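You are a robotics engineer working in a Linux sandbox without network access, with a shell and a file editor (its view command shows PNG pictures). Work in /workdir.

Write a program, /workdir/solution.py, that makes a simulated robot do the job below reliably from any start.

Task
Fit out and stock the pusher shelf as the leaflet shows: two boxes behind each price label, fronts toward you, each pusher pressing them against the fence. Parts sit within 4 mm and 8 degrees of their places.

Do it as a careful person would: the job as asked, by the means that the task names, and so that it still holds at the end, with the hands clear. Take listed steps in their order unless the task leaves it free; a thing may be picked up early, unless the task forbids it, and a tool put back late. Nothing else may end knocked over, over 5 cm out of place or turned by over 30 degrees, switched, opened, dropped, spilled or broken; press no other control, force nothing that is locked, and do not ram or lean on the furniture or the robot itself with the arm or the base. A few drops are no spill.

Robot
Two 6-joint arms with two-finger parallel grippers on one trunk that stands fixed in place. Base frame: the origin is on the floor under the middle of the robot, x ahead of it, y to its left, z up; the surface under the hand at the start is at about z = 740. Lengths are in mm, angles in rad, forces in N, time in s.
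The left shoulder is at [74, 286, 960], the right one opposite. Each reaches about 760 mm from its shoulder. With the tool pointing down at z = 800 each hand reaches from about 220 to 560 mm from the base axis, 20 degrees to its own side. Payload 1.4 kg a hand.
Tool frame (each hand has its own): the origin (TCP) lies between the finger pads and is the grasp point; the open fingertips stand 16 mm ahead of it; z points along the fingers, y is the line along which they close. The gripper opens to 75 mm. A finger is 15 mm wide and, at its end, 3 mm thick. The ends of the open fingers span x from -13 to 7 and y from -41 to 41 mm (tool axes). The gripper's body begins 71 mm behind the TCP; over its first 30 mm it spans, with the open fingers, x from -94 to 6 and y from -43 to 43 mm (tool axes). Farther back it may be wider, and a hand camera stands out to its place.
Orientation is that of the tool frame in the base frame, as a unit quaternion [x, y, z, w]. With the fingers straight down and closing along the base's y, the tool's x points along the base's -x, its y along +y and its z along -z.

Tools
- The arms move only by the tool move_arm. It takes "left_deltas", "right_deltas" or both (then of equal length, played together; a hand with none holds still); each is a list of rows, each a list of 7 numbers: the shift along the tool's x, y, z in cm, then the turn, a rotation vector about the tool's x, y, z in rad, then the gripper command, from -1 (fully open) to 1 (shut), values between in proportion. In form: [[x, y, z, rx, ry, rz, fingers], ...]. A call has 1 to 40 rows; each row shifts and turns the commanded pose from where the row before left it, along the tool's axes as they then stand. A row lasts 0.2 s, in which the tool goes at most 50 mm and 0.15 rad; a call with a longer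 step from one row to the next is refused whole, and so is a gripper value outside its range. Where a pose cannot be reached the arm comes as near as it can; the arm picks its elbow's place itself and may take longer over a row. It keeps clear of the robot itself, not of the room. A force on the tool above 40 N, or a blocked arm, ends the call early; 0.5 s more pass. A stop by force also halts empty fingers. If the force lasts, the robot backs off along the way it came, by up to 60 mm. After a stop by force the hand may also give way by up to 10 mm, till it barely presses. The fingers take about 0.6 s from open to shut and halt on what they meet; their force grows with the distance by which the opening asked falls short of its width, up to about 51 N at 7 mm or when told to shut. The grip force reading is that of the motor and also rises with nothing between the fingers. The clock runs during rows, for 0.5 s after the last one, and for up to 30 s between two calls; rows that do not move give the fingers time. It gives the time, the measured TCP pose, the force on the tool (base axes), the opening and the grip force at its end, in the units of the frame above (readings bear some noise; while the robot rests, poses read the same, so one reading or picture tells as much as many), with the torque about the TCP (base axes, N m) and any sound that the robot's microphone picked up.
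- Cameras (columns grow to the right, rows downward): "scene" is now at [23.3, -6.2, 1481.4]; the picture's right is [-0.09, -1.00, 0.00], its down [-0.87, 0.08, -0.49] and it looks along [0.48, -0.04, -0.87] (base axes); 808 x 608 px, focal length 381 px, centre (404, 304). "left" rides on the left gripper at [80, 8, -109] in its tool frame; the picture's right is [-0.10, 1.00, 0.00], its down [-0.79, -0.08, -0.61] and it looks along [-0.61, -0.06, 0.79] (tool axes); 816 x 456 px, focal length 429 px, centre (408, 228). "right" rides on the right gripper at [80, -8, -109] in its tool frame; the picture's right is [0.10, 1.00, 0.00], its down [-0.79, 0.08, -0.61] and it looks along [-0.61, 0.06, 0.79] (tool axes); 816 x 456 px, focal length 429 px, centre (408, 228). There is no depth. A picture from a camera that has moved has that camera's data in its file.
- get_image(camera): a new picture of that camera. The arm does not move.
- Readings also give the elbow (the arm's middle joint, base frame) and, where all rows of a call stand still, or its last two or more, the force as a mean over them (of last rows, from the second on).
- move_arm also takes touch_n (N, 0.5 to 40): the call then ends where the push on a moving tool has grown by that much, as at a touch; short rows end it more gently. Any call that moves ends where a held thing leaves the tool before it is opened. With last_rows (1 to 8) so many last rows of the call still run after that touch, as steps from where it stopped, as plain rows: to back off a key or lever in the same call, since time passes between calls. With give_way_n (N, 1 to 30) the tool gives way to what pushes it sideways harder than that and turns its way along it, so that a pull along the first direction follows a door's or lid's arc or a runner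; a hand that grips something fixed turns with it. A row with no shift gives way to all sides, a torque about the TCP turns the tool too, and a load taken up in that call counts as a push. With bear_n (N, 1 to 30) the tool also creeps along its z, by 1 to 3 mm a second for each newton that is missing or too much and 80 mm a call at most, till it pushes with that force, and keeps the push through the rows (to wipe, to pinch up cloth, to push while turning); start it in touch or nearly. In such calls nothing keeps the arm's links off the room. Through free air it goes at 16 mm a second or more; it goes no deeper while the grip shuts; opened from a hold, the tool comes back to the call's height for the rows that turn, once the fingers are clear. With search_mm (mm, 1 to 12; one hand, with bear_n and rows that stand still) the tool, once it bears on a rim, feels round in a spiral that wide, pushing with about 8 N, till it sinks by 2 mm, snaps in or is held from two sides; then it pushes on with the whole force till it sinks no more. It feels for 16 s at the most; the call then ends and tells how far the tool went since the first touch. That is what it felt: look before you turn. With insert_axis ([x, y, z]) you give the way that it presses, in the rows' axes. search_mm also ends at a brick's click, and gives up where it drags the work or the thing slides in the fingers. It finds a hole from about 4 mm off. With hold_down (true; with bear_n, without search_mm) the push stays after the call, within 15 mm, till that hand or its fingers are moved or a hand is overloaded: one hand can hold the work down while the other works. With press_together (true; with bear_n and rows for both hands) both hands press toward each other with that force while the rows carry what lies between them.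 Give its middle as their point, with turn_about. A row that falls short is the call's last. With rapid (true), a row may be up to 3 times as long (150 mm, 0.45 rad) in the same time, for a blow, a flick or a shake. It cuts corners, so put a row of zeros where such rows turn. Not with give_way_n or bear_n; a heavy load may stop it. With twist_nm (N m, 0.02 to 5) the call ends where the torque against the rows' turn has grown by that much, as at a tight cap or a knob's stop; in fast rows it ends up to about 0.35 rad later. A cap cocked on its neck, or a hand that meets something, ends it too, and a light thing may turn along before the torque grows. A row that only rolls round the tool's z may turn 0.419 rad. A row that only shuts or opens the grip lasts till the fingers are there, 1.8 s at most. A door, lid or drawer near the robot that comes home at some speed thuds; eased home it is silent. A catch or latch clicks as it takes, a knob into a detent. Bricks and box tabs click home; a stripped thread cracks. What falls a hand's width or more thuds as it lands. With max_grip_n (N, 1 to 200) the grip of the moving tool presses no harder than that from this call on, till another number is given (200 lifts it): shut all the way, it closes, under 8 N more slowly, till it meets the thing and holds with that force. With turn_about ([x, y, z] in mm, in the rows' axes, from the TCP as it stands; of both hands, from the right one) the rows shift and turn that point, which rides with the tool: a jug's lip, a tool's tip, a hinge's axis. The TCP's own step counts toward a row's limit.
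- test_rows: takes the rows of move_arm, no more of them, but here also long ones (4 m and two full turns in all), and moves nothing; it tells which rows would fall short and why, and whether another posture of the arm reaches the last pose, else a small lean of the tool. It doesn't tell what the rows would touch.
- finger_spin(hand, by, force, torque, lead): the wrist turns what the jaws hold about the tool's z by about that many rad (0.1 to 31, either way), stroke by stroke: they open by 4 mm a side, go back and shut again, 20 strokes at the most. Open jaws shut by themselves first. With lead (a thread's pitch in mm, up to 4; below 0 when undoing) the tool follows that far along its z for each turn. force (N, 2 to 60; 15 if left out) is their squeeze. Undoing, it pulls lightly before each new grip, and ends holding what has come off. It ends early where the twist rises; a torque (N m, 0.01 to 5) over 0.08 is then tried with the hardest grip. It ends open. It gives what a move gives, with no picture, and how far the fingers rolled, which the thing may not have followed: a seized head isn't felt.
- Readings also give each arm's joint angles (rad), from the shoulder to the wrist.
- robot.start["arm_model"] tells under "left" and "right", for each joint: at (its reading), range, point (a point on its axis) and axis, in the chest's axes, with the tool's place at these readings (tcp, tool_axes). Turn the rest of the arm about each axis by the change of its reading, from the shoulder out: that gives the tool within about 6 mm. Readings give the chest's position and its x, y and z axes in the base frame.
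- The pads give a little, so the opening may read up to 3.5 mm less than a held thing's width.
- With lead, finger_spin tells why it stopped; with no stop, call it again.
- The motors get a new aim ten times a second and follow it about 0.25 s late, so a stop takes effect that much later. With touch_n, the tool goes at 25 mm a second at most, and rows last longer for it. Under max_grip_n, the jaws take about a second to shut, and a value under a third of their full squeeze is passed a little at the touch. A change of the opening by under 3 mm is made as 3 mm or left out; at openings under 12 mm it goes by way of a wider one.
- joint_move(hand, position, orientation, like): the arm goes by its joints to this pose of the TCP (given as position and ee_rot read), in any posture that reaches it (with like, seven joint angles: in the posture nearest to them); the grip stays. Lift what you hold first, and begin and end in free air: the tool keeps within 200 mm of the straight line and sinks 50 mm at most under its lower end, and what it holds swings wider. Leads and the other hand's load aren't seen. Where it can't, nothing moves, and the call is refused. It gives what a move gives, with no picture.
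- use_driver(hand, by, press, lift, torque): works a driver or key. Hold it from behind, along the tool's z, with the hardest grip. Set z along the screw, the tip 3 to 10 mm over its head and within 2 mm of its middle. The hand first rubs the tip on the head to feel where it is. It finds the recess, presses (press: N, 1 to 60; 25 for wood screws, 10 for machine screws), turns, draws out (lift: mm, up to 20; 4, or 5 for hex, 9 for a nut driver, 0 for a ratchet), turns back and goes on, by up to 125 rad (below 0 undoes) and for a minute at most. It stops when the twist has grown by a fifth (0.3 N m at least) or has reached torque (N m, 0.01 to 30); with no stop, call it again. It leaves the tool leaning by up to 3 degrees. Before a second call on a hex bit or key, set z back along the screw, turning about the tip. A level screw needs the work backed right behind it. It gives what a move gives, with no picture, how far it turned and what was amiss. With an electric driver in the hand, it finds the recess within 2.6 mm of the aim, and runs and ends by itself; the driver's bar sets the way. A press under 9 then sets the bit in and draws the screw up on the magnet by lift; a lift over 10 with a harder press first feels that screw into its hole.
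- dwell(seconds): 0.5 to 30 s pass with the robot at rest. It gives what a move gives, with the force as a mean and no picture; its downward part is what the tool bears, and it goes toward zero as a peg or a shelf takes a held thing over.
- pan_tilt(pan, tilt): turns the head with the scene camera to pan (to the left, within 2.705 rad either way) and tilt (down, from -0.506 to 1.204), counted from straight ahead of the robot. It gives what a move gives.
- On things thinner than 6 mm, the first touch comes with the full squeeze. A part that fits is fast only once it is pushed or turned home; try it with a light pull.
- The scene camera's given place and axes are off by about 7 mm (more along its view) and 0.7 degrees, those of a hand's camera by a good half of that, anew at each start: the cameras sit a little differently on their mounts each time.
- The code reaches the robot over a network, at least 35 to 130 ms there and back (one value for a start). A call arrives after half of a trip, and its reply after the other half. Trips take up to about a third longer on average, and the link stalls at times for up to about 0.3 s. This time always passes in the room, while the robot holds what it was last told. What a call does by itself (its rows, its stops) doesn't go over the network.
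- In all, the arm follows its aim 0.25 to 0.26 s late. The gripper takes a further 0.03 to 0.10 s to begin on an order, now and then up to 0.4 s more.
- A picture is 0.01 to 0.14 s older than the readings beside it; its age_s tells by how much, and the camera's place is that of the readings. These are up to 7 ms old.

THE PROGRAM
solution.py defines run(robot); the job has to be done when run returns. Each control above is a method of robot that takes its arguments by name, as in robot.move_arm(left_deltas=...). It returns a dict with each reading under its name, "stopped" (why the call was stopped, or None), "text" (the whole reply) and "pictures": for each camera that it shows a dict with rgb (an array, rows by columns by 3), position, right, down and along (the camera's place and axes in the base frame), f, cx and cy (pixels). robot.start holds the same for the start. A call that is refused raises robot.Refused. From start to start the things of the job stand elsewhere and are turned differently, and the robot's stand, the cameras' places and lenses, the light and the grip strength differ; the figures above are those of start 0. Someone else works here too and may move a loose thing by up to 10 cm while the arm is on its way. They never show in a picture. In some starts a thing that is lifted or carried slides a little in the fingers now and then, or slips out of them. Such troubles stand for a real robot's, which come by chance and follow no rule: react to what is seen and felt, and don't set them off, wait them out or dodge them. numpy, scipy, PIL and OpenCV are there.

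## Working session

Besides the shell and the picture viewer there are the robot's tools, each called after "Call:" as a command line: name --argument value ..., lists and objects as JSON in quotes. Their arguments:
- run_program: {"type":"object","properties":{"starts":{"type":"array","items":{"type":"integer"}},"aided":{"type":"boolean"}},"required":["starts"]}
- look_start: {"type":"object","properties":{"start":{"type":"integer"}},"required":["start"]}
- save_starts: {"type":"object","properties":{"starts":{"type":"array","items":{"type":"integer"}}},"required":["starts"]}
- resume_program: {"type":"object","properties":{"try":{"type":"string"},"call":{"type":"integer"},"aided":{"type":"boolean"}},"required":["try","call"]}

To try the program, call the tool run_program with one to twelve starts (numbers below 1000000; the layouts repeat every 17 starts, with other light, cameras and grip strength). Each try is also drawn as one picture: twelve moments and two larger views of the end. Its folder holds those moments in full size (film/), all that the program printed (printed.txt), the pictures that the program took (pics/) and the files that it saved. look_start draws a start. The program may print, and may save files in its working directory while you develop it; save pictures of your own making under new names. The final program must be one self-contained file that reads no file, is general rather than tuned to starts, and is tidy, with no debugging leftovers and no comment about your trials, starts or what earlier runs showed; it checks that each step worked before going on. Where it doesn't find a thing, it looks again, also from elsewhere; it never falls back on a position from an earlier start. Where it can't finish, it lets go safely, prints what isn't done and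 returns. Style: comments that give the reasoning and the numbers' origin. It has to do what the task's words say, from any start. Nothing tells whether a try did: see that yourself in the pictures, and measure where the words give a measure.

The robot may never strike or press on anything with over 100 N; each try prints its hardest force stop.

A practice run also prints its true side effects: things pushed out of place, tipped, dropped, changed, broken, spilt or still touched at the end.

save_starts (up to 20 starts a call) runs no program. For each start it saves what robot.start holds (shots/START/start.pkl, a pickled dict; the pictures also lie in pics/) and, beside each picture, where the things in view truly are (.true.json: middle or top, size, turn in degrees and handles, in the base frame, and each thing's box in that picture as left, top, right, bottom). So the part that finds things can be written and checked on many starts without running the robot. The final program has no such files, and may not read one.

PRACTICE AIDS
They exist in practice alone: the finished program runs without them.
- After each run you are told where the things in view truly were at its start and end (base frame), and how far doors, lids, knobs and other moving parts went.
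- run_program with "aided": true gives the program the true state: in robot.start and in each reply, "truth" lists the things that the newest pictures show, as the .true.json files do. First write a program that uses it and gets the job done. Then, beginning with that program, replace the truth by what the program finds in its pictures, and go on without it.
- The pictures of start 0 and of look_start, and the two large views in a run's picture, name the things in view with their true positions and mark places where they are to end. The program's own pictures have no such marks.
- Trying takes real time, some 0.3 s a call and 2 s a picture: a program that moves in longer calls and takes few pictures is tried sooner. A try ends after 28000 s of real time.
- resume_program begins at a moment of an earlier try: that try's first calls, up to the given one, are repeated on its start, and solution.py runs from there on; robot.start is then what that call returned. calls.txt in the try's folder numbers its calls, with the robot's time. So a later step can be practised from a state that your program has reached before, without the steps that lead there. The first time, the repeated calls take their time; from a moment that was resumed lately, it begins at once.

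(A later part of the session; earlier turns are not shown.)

Call:
run_program --starts '[273,274,275,276,277,278,279,280,281,282]'

```text
start 273: the program ran to its end; ended at 1633 s after 995 calls; force stops 0; side effects: none; picture: runs/084_start273/film.png
truly, at the start (base frame, mm): shelf divider middle [525.0, -135.0, 773.0], turned -105.0 degrees; shelf divider middle [586.0, -219.0, 773.0], turned -88.0 degrees; shelf divider middle [408.0, -242.0, 773.0], turned -68.0 degrees; shelf divider middle [585.0, -344.0, 773.0], turned -90.0 degrees; front fence middle [392.0, 151.0, 763.0], turned -87.0 degrees; rose soap box middle [369.0, 401.0, 781.0], turned -62.0 degrees; rose soap box middle [562.0, 401.0, 781.0], turned -89.0 degrees; tea soap box middle [470.0, 365.0, 781.0], turned -80.0 degrees; tea soap box middle [662.0, 416.0, 781.0], turned -60.0 degrees; plaster box middle [446.0, 546.0, 785.0], turned -114.0 degrees; plaster box middle [567.0, 565.0, 785.0], turned -87.0 degrees; price strip middle [334.0, 14.0, 755.0], turned 87.0 degrees; left pusher middle [506.0, 200.0, 788.0], slid to -0.0 (shut 0.0, open 135.0); right pusher middle [506.0, -26.0, 788.0], slid to -0.0 (shut 0.0, open 135.0); middle pusher middle [506.0, 74.0, 788.0], slid to -0.0 (shut 0.0, open 135.0)
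truly, at the end (base frame, mm): shelf divider middle [580.0, 263.0, 783.0], turned -90.0 degrees; shelf divider middle [580.0, -63.0, 783.0], turned -90.0 degrees; shelf divider middle [580.0, 137.0, 783.0], turned 90.0 degrees; shelf divider middle [580.0, 11.0, 783.0], turned -90.0 degrees; front fence middle [486.0, 100.0, 773.0], turned 90.0 degrees; rose soap box middle [510.0, 202.0, 803.0], turned -90.0 degrees; rose soap box middle [552.0, 203.0, 803.0], turned -90.0 degrees; tea soap box middle [510.0, 76.0, 803.0], turned -90.0 degrees; tea soap box middle [552.0, 71.0, 803.0], turned -90.0 degrees; plaster box middle [508.0, -28.0, 807.0], turned -90.0 degrees; plaster box middle [548.0, -24.0, 807.0], turned -90.0 degrees; price strip middle [465.0, 100.0, 765.0], turned -90.0 degrees
truly, parts that move: left pusher slides from 0 (shut) to 135 (open) mm: -0 at the start, -0 to 135 on the way, 76.5 at the end; right pusher slides from 0 (shut) to 135 (open) mm: -0 at the start, -0 to 135 on the way, 72.4 at the end; middle pusher slides from 0 (shut) to 135 (open) mm: -0 at the start, -0 to 135 on the way, 76.5 at the end
back rose box: the fingers met something
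back rose box: the way leads out of reach
The shelf is fitted out and stocked.

start 274: the program ran to its end; ended at 1392 s after 883 calls; force stops 0; side effects: none; picture: runs/084_start274/film.png
truly, at the start (base frame, mm): shelf divider middle [433.0, -164.0, 773.0], turned -87.0 degrees; shelf divider middle [300.0, -256.0, 773.0], turned -102.0 degrees; shelf divider middle [502.0, -287.0, 773.0], turned -92.0 degrees; shelf divider middle [508.0, -402.0, 773.0], turned -114.0 degrees; front fence middle [296.0, 124.0, 763.0], turned -87.0 degrees; rose soap box middle [269.0, 379.0, 781.0], turned -89.0 degrees; rose soap box middle [441.0, 330.0, 781.0], turned -83.0 degrees; tea soap box middle [359.0, 316.0, 781.0], turned -88.0 degrees; tea soap box middle [553.0, 352.0, 781.0], turned -92.0 degrees; plaster box middle [362.0, 482.0, 785.0], turned -91.0 degrees; plaster box middle [485.0, 474.0, 785.0], turned -94.0 degrees; price strip middle [235.0, -26.0, 755.0], turned -89.0 degrees; right pusher middle [406.0, -76.0, 788.0], slid to -0.0 (shut 0.0, open 135.0); middle pusher middle [406.0, 24.0, 788.0], slid to -0.0 (shut 0.0, open 135.0); left pusher middle [406.0, 150.0, 788.0], slid to -0.0 (shut 0.0, open 135.0)
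truly, at the end (base frame, mm): shelf divider middle [480.0, 213.0, 783.0], turned -90.0 degrees; shelf divider middle [480.0, -113.0, 783.0], turned -90.0 degrees; shelf divider middle [480.0, -39.0, 783.0], turned -90.0 degrees; shelf divider middle [480.0, 87.0, 783.0], turned -90.0 degrees; front fence middle [386.0, 50.0, 773.0], turned -90.0 degrees; rose soap box middle [452.0, 151.0, 803.0], turned -90.0 degrees; rose soap box middle [410.0, 150.0, 803.0], turned -90.0 degrees; tea soap box middle [410.0, 25.0, 803.0], turned -90.0 degrees; tea soap box middle [452.0, 26.0, 803.0], turned -90.0 degrees; plaster box middle [408.0, -76.0, 807.0], turned -90.0 degrees; plaster box middle [448.0, -78.0, 807.0], turned -90.0 degrees; price strip middle [365.0, 50.0, 765.0], turned -90.0 degrees
truly, parts that move: right pusher slides from 0 (shut) to 135 (open) mm: -0 at the start, -0 to 135 on the way, 72.4 at the end; middle pusher slides from 0 (shut) to 135 (open) mm: -0 at the start, -0 to 134.9 on the way, 76.6 at the end; left pusher slides from 0 (shut) to 135 (open) mm: -0 at the start, -0 to 134.9 on the way, 76.5 at the end
back rose box: the rose has swung round in the fingers
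The shelf is fitted out and stocked.

start 275: the program ran to its end; ended at 1582 s after 1016 calls; force stops 0; side effects: none; picture: runs/084_start275/film.png
truly, at the start (base frame, mm): shelf divider middle [545.0, -296.0, 773.0], turned -85.0 degrees; shelf divider middle [365.0, -318.0, 773.0], turned -98.0 degrees; shelf divider middle [412.0, -394.0, 773.0], turned -86.0 degrees; shelf divider middle [379.0, -481.0, 773.0], turned -80.0 degrees; front fence middle [351.0, -8.0, 763.0], turned -89.0 degrees; rose soap box middle [329.0, 241.0, 781.0], turned -94.0 degrees; rose soap box middle [525.0, 220.0, 781.0], turned -95.0 degrees; tea soap box middle [418.0, 240.0, 781.0], turned -114.0 degrees; tea soap box middle [657.0, 222.0, 781.0], turned -121.0 degrees; plaster box middle [411.0, 422.0, 785.0], turned -75.0 degrees; plaster box middle [530.0, 347.0, 785.0], turned 21.0 degrees; price strip middle [268.0, 162.0, 755.0], turned 90.0 degrees; right pusher middle [456.0, -176.0, 788.0], slid to -0.0 (shut 0.0, open 135.0); middle pusher middle [456.0, -76.0, 788.0], slid to -0.0 (shut 0.0, open 135.0); left pusher middle [456.0, 50.0, 788.0], slid to -0.0 (shut 0.0, open 135.0)
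truly, at the end (base frame, mm): shelf divider middle [530.0, -14.0, 783.0], turned -90.0 degrees; shelf divider middle [530.0, -213.0, 783.0], turned -90.0 degrees; shelf divider middle [530.0, -139.0, 783.0], turned -90.0 degrees; shelf divider middle [530.0, 113.0, 783.0], turned -90.0 degrees; front fence middle [436.0, -50.0, 773.0], turned -90.0 degrees; rose soap box middle [460.0, 48.0, 803.0], turned -90.0 degrees; rose soap box middle [502.0, 52.0, 803.0], turned -90.0 degrees; tea soap box middle [460.0, -76.0, 803.0], turned -90.0 degrees; tea soap box middle [502.0, -75.0, 803.0], turned -90.0 degrees; plaster box middle [458.0, -176.0, 807.0], turned -90.0 degrees; plaster box middle [498.0, -175.0, 807.0], turned -90.0 degrees; price strip middle [415.0, -50.0, 765.0], turned -90.0 degrees
truly, parts that move: right pusher slides from 0 (shut) to 135 (open) mm: -0 at the start, -0 to 135 on the way, 72.4 at the end; middle pusher slides from 0 (shut) to 135 (open) mm: -0 at the start, -0 to 135 on the way, 76.5 at the end; left pusher slides from 0 (shut) to 135 (open) mm: -0 at the start, -0 to 134.9 on the way, 76.6 at the end
front tea box: the way leads out of reach
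The shelf is fitted out and stocked.

start 276: the program ran to its end; ended at 1548 s after 967 calls; force stops 0; side effects: none; picture: runs/084_start276/film.png
truly, at the start (base frame, mm): shelf divider middle [497.0, -237.0, 773.0], turned -86.0 degrees; shelf divider middle [379.0, -295.0, 773.0], turned -85.0 degrees; shelf divider middle [375.0, -359.0, 773.0], turned -76.0 degrees; shelf divider middle [570.0, -402.0, 773.0], turned -102.0 degrees; front fence middle [356.0, -29.0, 763.0], turned -86.0 degrees; rose soap box middle [310.0, 300.0, 781.0], turned -89.0 degrees; rose soap box middle [507.0, 259.0, 781.0], turned -97.0 degrees; tea soap box middle [429.0, 261.0, 781.0], turned -77.0 degrees; tea soap box middle [601.0, 355.0, 781.0], turned -77.0 degrees; plaster box middle [436.0, 406.0, 785.0], turned -96.0 degrees; plaster box middle [518.0, 384.0, 785.0], turned -62.0 degrees; price strip middle [288.0, 6.0, 755.0], turned -94.0 degrees; right pusher middle [456.0, -126.0, 788.0], slid to -0.0 (shut 0.0, open 135.0); middle pusher middle [456.0, -26.0, 788.0], slid to -0.0 (shut 0.0, open 135.0); left pusher middle [456.0, 100.0, 788.0], slid to -0.0 (shut 0.0, open 135.0)
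truly, at the end (base frame, mm): shelf divider middle [530.0, 37.0, 783.0], turned -90.0 degrees; shelf divider middle [529.0, -163.0, 783.0], turned -90.0 degrees; shelf divider middle [530.0, 163.0, 783.0], turned 90.0 degrees; shelf divider middle [530.0, -89.0, 783.0], turned -90.0 degrees; front fence middle [436.0, 0.0, 773.0], turned -90.0 degrees; rose soap box middle [502.0, 100.0, 803.0], turned -90.0 degrees; rose soap box middle [460.0, 98.0, 803.0], turned -90.0 degrees; tea soap box middle [460.0, -27.0, 803.0], turned -90.0 degrees; tea soap box middle [502.0, -26.0, 803.0], turned -90.0 degrees; plaster box middle [498.0, -128.0, 807.0], turned -90.0 degrees; plaster box middle [458.0, -127.0, 807.0], turned -90.0 degrees; price strip middle [415.0, 0.0, 765.0], turned -90.0 degrees
truly, parts that move: right pusher slides from 0 (shut) to 135 (open) mm: -0 at the start, -0 to 135 on the way, 72.4 at the end; middle pusher slides from 0 (shut) to 135 (open) mm: -0 at the start, -0 to 135 on the way, 76.5 at the end; left pusher slides from 0 (shut) to 135 (open) mm: -0 at the start, -0 to 135 on the way, 76.6 at the end
back rose box: the rose has swung round in the fingers
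The shelf is fitted out and stocked.

start 277: the program ran to its end; ended at 1669 s after 1079 calls; force stops 0; side effects: none; picture: runs/084_start277/film.png
truly, at the start (base frame, mm): shelf divider middle [566.0, -184.0, 773.0], turned -104.0 degrees; shelf divider middle [432.0, -254.0, 773.0], turned -97.0 degrees; shelf divider middle [526.0, -300.0, 773.0], turned -90.0 degrees; shelf divider middle [605.0, -410.0, 773.0], turned -96.0 degrees; front fence middle [384.0, -28.0, 763.0], turned -90.0 degrees; rose soap box middle [367.0, 363.0, 781.0], turned -85.0 degrees; rose soap box middle [559.0, 319.0, 781.0], turned 91.0 degrees; tea soap box middle [448.0, 318.0, 781.0], turned -93.0 degrees; tea soap box middle [670.0, 322.0, 781.0], turned -82.0 degrees; plaster box middle [437.0, 506.0, 785.0], turned -78.0 degrees; plaster box middle [631.0, 444.0, 785.0], turned -91.0 degrees; price strip middle [323.0, 117.0, 755.0], turned 84.0 degrees; right pusher middle [506.0, -76.0, 788.0], slid to -0.0 (shut 0.0, open 135.0); middle pusher middle [506.0, 24.0, 788.0], slid to -0.0 (shut 0.0, open 135.0); left pusher middle [506.0, 150.0, 788.0], slid to -0.0 (shut 0.0, open 135.0)
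truly, at the end (base frame, mm): shelf divider middle [580.0, -113.0, 783.0], turned -90.0 degrees; shelf divider middle [580.0, 213.0, 783.0], turned 90.0 degrees; shelf divider middle [580.0, -39.0, 783.0], turned -90.0 degrees; shelf divider middle [580.0, 86.0, 783.0], turned -90.0 degrees; front fence middle [486.0, 50.0, 773.0], turned -90.0 degrees; rose soap box middle [510.0, 150.0, 803.0], turned -90.0 degrees; rose soap box middle [552.0, 147.0, 803.0], turned -90.0 degrees; tea soap box middle [510.0, 21.0, 803.0], turned -90.0 degrees; tea soap box middle [552.0, 21.0, 803.0], turned -90.0 degrees; plaster box middle [508.0, -75.0, 807.0], turned -90.0 degrees; plaster box middle [548.0, -74.0, 807.0], turned -90.0 degrees; price strip middle [465.0, 49.0, 765.0], turned -90.0 degrees
truly, parts that move: right pusher slides from 0 (shut) to 135 (open) mm: -0 at the start, -0 to 135 on the way, 72.4 at the end; middle pusher slides from 0 (shut) to 135 (open) mm: -0 at the start, -0 to 134.9 on the way, 76.5 at the end; left pusher slides from 0 (shut) to 135 (open) mm: -0 at the start, -0 to 135 on the way, 76.5 at the end
front rose box: the rose has swung round in the fingers
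back rose box: the rose has swung round in the fingers
The shelf is fitted out and stocked.

start 278: the program ran to its end; ended at 1369 s after 918 calls; force stops 0; side effects: none; picture: runs/084_start278/film.png
truly, at the start (base frame, mm): shelf divider middle [426.0, -339.0, 773.0], turned -88.0 degrees; shelf divider middle [415.0, -406.0, 773.0], turned -91.0 degrees; shelf divider middle [501.0, -449.0, 773.0], turned -89.0 degrees; shelf divider middle [408.0, -548.0, 773.0], turned -101.0 degrees; front fence middle [371.0, -85.0, 763.0], turned -95.0 degrees; rose soap box middle [356.0, 204.0, 781.0], turned -90.0 degrees; rose soap box middle [491.0, 166.0, 781.0], turned -94.0 degrees; tea soap box middle [428.0, 206.0, 781.0], turned -90.0 degrees; tea soap box middle [596.0, 205.0, 781.0], turned 68.0 degrees; plaster box middle [435.0, 356.0, 785.0], turned -76.0 degrees; plaster box middle [621.0, 337.0, 785.0], turned -100.0 degrees; price strip middle [327.0, -62.0, 755.0], turned -90.0 degrees; right pusher middle [456.0, -226.0, 788.0], slid to -0.0 (shut 0.0, open 135.0); middle pusher middle [456.0, -126.0, 788.0], slid to -0.0 (shut 0.0, open 135.0); left pusher middle [456.0, 0.0, 788.0], slid to -0.0 (shut 0.0, open 135.0); leaflet middle [762.0, -232.0, 873.0], turned -104.0 degrees
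truly, at the end (base frame, mm): shelf divider middle [530.0, -263.0, 783.0], turned -90.0 degrees; shelf divider middle [530.0, -190.0, 783.0], turned -90.0 degrees; shelf divider middle [530.0, 63.0, 783.0], turned -90.0 degrees; shelf divider middle [530.0, -63.0, 783.0], turned -90.0 degrees; front fence middle [436.0, -101.0, 773.0], turned -90.0 degrees; rose soap box middle [502.0, -1.0, 803.0], turned -90.0 degrees; rose soap box middle [460.0, 0.0, 803.0], turned -90.0 degrees; tea soap box middle [460.0, -125.0, 803.0], turned -90.0 degrees; tea soap box middle [502.0, -128.0, 803.0], turned -90.0 degrees; plaster box middle [458.0, -227.0, 807.0], turned -90.0 degrees; plaster box middle [498.0, -225.0, 807.0], turned -90.0 degrees; price strip middle [415.0, -100.0, 765.0], turned -90.0 degrees
truly, parts that move: right pusher slides from 0 (shut) to 135 (open) mm: -0 at the start, -0 to 135 on the way, 72.4 at the end; middle pusher slides from 0 (shut) to 135 (open) mm: -0 at the start, -0 to 135 on the way, 76.5 at the end; left pusher slides from 0 (shut) to 135 (open) mm: -0 at the start, -0 to 135 on the way, 76.6 at the end
back plaster box: the fingers met something
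The shelf is fitted out and stocked.

start 279: the program ran to its end; ended at 1564 s after 1000 calls; force stops 0; side effects: none; picture: runs/084_start279/film.png
truly, at the start (base frame, mm): shelf divider middle [576.0, -231.0, 773.0], turned -79.0 degrees; shelf divider middle [571.0, -309.0, 773.0], turned -94.0 degrees; shelf divider middle [472.0, -359.0, 773.0], turned -92.0 degrees; shelf divider middle [530.0, -443.0, 773.0], turned -66.0 degrees; front fence middle [426.0, -33.0, 763.0], turned -92.0 degrees; rose soap box middle [359.0, 276.0, 781.0], turned -76.0 degrees; rose soap box middle [536.0, 297.0, 781.0], turned -83.0 degrees; tea soap box middle [445.0, 286.0, 781.0], turned -80.0 degrees; tea soap box middle [709.0, 312.0, 781.0], turned -117.0 degrees; plaster box middle [399.0, 421.0, 785.0], turned -89.0 degrees; plaster box middle [579.0, 429.0, 785.0], turned -95.0 degrees; price strip middle [337.0, -26.0, 755.0], turned 87.0 degrees; right pusher middle [506.0, -126.0, 788.0], slid to -0.0 (shut 0.0, open 135.0); middle pusher middle [506.0, -26.0, 788.0], slid to -0.0 (shut 0.0, open 135.0); left pusher middle [506.0, 100.0, 788.0], slid to -0.0 (shut 0.0, open 135.0)
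truly, at the end (base frame, mm): shelf divider middle [580.0, -163.0, 783.0], turned -90.0 degrees; shelf divider middle [580.0, -90.0, 783.0], turned -90.0 degrees; shelf divider middle [580.0, 163.0, 783.0], turned 90.0 degrees; shelf divider middle [580.0, 37.0, 783.0], turned -90.0 degrees; front fence middle [486.0, 0.0, 773.0], turned -90.0 degrees; rose soap box middle [510.0, 98.0, 803.0], turned -90.0 degrees; rose soap box middle [552.0, 100.0, 803.0], turned -90.0 degrees; tea soap box middle [510.0, -25.0, 803.0], turned -90.0 degrees; tea soap box middle [552.0, -25.0, 803.0], turned -90.0 degrees; plaster box middle [508.0, -128.0, 807.0], turned -90.0 degrees; plaster box middle [548.0, -127.0, 807.0], turned -90.0 degrees; price strip middle [465.0, 0.0, 765.0], turned -90.0 degrees
truly, parts that move: right pusher slides from 0 (shut) to 135 (open) mm: -0 at the start, -0 to 135 on the way, 72.4 at the end; middle pusher slides from 0 (shut) to 135 (open) mm: -0 at the start, -0 to 134.9 on the way, 76.5 at the end; left pusher slides from 0 (shut) to 135 (open) mm: -0 at the start, -0 to 135 on the way, 76.5 at the end
back plaster box: the plaster has swung round in the fingers
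The shelf is fitted out and stocked.

start 280: the program ran to its end; ended at 1260 s after 839 calls; force stops 0; side effects: none; picture: runs/084_start280/film.png
truly, at the start (base frame, mm): shelf divider middle [410.0, -288.0, 773.0], turned -76.0 degrees; shelf divider middle [415.0, -355.0, 773.0], turned -83.0 degrees; shelf divider middle [385.0, -421.0, 773.0], turned -95.0 degrees; shelf divider middle [524.0, -506.0, 773.0], turned -95.0 degrees; front fence middle [311.0, -70.0, 763.0], turned -95.0 degrees; rose soap box middle [269.0, 175.0, 781.0], turned 18.0 degrees; rose soap box middle [439.0, 220.0, 781.0], turned -82.0 degrees; tea soap box middle [370.0, 235.0, 781.0], turned -88.0 degrees; tea soap box middle [552.0, 225.0, 781.0], turned 29.0 degrees; plaster box middle [297.0, 292.0, 785.0], turned -67.0 degrees; plaster box middle [531.0, 331.0, 785.0], turned 66.0 degrees; price strip middle [263.0, -75.0, 755.0], turned -92.0 degrees; right pusher middle [406.0, -176.0, 788.0], slid to -0.0 (shut 0.0, open 135.0); middle pusher middle [406.0, -76.0, 788.0], slid to -0.0 (shut 0.0, open 135.0); left pusher middle [406.0, 50.0, 788.0], slid to -0.0 (shut 0.0, open 135.0)
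truly, at the end (base frame, mm): shelf divider middle [480.0, -213.0, 783.0], turned -90.0 degrees; shelf divider middle [480.0, -13.0, 783.0], turned -90.0 degrees; shelf divider middle [480.0, -139.0, 783.0], turned -90.0 degrees; shelf divider middle [480.0, 113.0, 783.0], turned -90.0 degrees; front fence middle [386.0, -50.0, 773.0], turned -90.0 degrees; rose soap box middle [452.0, 48.0, 803.0], turned -90.0 degrees; rose soap box middle [410.0, 48.0, 803.0], turned -90.0 degrees; tea soap box middle [452.0, -77.0, 803.0], turned -90.0 degrees; tea soap box middle [410.0, -78.0, 803.0], turned -90.0 degrees; plaster box middle [448.0, -176.0, 807.0], turned -90.0 degrees; plaster box middle [408.0, -176.0, 807.0], turned -90.0 degrees; price strip middle [365.0, -51.0, 765.0], turned -90.0 degrees
truly, parts that move: right pusher slides from 0 (shut) to 135 (open) mm: -0 at the start, -0 to 135 on the way, 72.4 at the end; middle pusher slides from 0 (shut) to 135 (open) mm: -0 at the start, -0 to 135 on the way, 76.5 at the end; left pusher slides from 0 (shut) to 135 (open) mm: -0 at the start, -0 to 135 on the way, 76.6 at the end
front rose box: the rose has slipped out of the fingers
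The shelf is fitted out and stocked.

start 281: the program ran to its end; ended at 1443 s after 911 calls; force stops 0; side effects: none; picture: runs/084_start281/film.png
truly, at the start (base frame, mm): shelf divider middle [435.0, -228.0, 773.0], turned -98.0 degrees; shelf divider middle [441.0, -289.0, 773.0], turned -91.0 degrees; shelf divider middle [342.0, -354.0, 773.0], turned -99.0 degrees; shelf divider middle [450.0, -465.0, 773.0], turned -122.0 degrees; front fence middle [316.0, -29.0, 763.0], turned -90.0 degrees; rose soap box middle [271.0, 301.0, 781.0], turned -94.0 degrees; rose soap box middle [443.0, 293.0, 781.0], turned 120.0 degrees; tea soap box middle [346.0, 293.0, 781.0], turned 94.0 degrees; tea soap box middle [600.0, 311.0, 781.0], turned -75.0 degrees; plaster box middle [290.0, 445.0, 785.0], turned -90.0 degrees; plaster box middle [571.0, 448.0, 785.0], turned -55.0 degrees; price strip middle [239.0, -61.0, 755.0], turned 86.0 degrees; right pusher middle [406.0, -126.0, 788.0], slid to -0.0 (shut 0.0, open 135.0); middle pusher middle [406.0, -26.0, 788.0], slid to -0.0 (shut 0.0, open 135.0); left pusher middle [406.0, 100.0, 788.0], slid to -0.0 (shut 0.0, open 135.0)
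truly, at the end (base frame, mm): shelf divider middle [480.0, -163.0, 783.0], turned -90.0 degrees; shelf divider middle [480.0, -89.0, 783.0], turned -90.0 degrees; shelf divider middle [480.0, 163.0, 783.0], turned 90.0 degrees; shelf divider middle [480.0, 37.0, 783.0], turned -90.0 degrees; front fence middle [386.0, 0.0, 773.0], turned -90.0 degrees; rose soap box middle [410.0, 97.0, 803.0], turned -90.0 degrees; rose soap box middle [452.0, 98.0, 803.0], turned -90.0 degrees; tea soap box middle [410.0, -28.0, 803.0], turned -90.0 degrees; tea soap box middle [452.0, -26.0, 803.0], turned -90.0 degrees; plaster box middle [408.0, -125.0, 807.0], turned -90.0 degrees; plaster box middle [448.0, -127.0, 807.0], turned -90.0 degrees; price strip middle [365.0, 0.0, 765.0], turned -90.0 degrees
truly, parts that move: right pusher slides from 0 (shut) to 135 (open) mm: -0 at the start, -0 to 135 on the way, 72.4 at the end; middle pusher slides from 0 (shut) to 135 (open) mm: -0 at the start, -0 to 135 on the way, 76.5 at the end; left pusher slides from 0 (shut) to 135 (open) mm: -0 at the start, -0 to 134.9 on the way, 76.6 at the end
The shelf is fitted out and stocked.

start 282: the program ran to its end; ended at 1425 s after 921 calls; force stops 0; side effects: none; picture: runs/084_start282/film.png
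truly, at the start (base frame, mm): shelf divider middle [469.0, -314.0, 773.0], turned -94.0 degrees; shelf divider middle [527.0, -397.0, 773.0], turned -72.0 degrees; shelf divider middle [494.0, -476.0, 773.0], turned -88.0 degrees; shelf divider middle [559.0, -563.0, 773.0], turned -70.0 degrees; front fence middle [406.0, -99.0, 763.0], turned -82.0 degrees; rose soap box middle [378.0, 149.0, 781.0], turned -106.0 degrees; rose soap box middle [552.0, 197.0, 781.0], turned -80.0 degrees; tea soap box middle [469.0, 182.0, 781.0], turned -94.0 degrees; tea soap box middle [651.0, 233.0, 781.0], turned 94.0 degrees; plaster box middle [469.0, 351.0, 785.0], turned 169.0 degrees; plaster box middle [562.0, 340.0, 785.0], turned -98.0 degrees; price strip middle [325.0, -217.0, 755.0], turned 88.0 degrees; right pusher middle [506.0, -226.0, 788.0], slid to -0.0 (shut 0.0, open 135.0); middle pusher middle [506.0, -126.0, 788.0], slid to -0.0 (shut 0.0, open 135.0); left pusher middle [506.0, 0.0, 788.0], slid to -0.0 (shut 0.0, open 135.0)
truly, at the end (base frame, mm): shelf divider middle [580.0, -189.0, 783.0], turned -90.0 degrees; shelf divider middle [580.0, 63.0, 783.0], turned -90.0 degrees; shelf divider middle [580.0, -63.0, 783.0], turned -90.0 degrees; shelf divider middle [579.0, -263.0, 783.0], turned -90.0 degrees; front fence middle [486.0, -101.0, 773.0], turned -90.0 degrees; rose soap box middle [510.0, 0.0, 803.0], turned -90.0 degrees; rose soap box middle [552.0, 3.0, 803.0], turned -90.0 degrees; tea soap box middle [510.0, -124.0, 803.0], turned -90.0 degrees; tea soap box middle [552.0, -126.0, 803.0], turned -90.0 degrees; plaster box middle [508.0, -226.0, 807.0], turned -90.0 degrees; plaster box middle [548.0, -226.0, 807.0], turned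 -90.0 degrees; price strip middle [465.0, -100.0, 765.0], turned -90.0 degrees
truly, parts that move: right pusher slides from 0 (shut) to 135 (open) mm: -0 at the start, -0 to 135 on the way, 72.4 at the end; middle pusher slides from 0 (shut) to 135 (open) mm: -0 at the start, -0 to 134.9 on the way, 76.5 at the end; left pusher slides from 0 (shut) to 135 (open) mm: -0 at the start, -0 to 135 on the way, 76.5 at the end
The shelf is fitted out and stocked.
```

```bash
cd /workdir; cmp solution.py runs/084_start282/solution.py && echo "same as tested"; python3 dev/lint.py; grep -nE "open\(|pickle|truth|note\(|\.save\(|imwrite" solution.py; grep -n "^import\|^from" solution.py; sed -n 1,30p solution.py
```

```text
same as tested
never read set()
2418 lines
11:import collections
12:import contextlib
13:import copy
14:import functools
15:import itertools
17:import cv2
18:import numpy as np
19:from scipy.ndimage import binary_erosion, gaussian_filter, maximum_filter
20:from scipy.spatial import ConvexHull
21:from scipy.spatial.transform import Rotation
"""Fit out and stock the pusher shelf.

The leaflet's steps: four dividers, the fence, the price strip, the pushers back until they lock,
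a first row of boxes, a second row, and the pushers let forward against the boxes.

The parts fit with about 1 mm of play while the arms' readings are off by up to 10 mm and
6 degrees, so everything rests on matching the edges of known shapes in the pictures. The shelf
is the reference: each arm learns its own errors from looks at it.
Lengths are in mm. A pose is a 4x4 matrix; a twist is a shift followed by a rotation vector.
"""
import collections
import contextlib
import copy
import functools
import itertools

import cv2
import numpy as np
from scipy.ndimage import binary_erosion, gaussian_filter, maximum_filter
from scipy.spatial import ConvexHull
from scipy.spatial.transform import Rotation

DEG = np.pi / 180
TABLE = 740.0                                   # height of the table top
SIDE = {"left": 1, "right": -1}


# ------------------------------------------------------------------ poses

def pose(p=(0, 0, 0), R=np.eye(3)):
```

View /workdir/runs/084_start280/film.png

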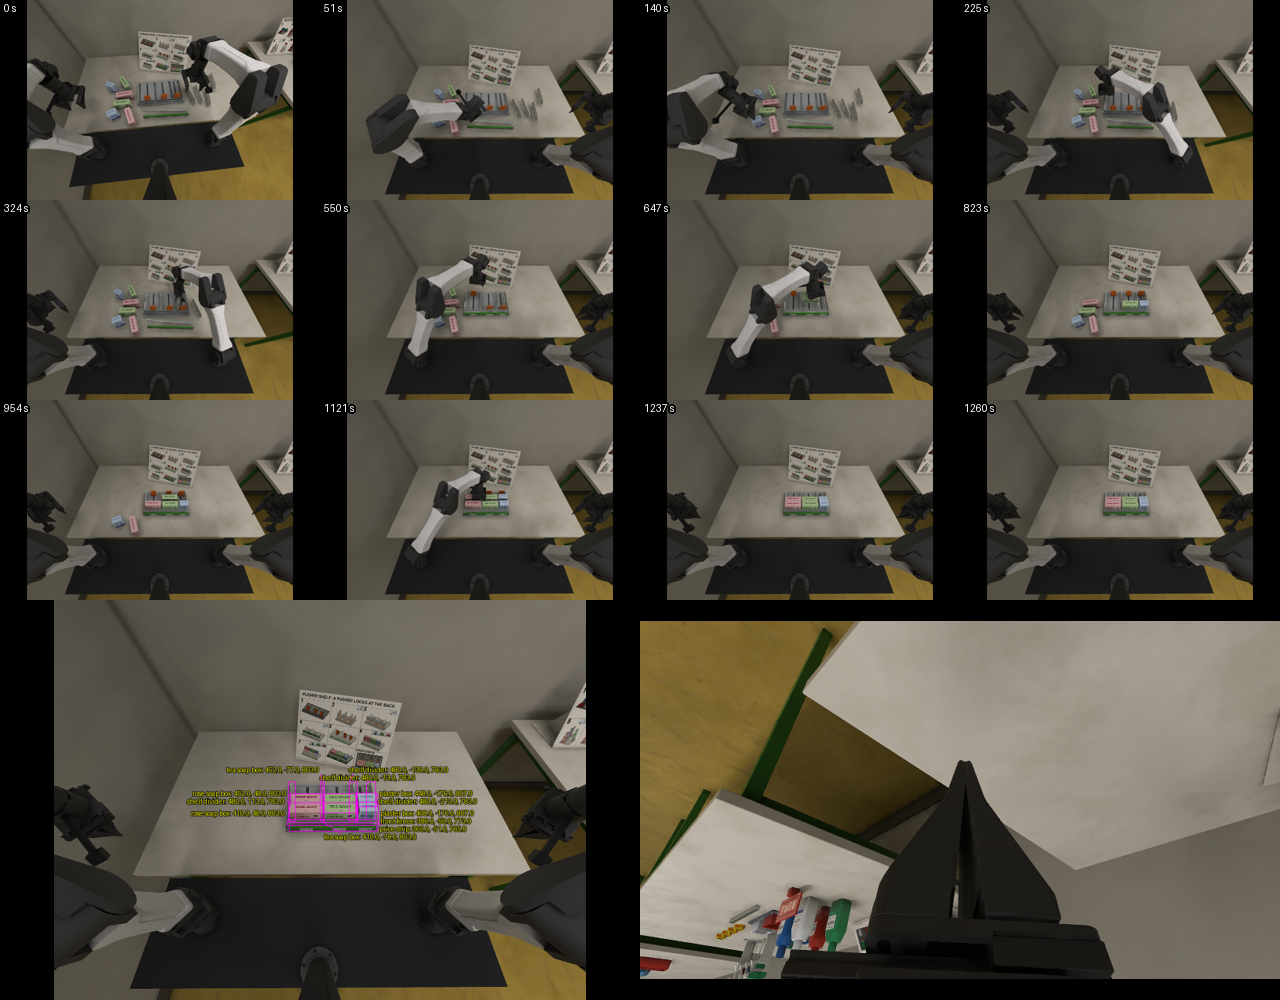

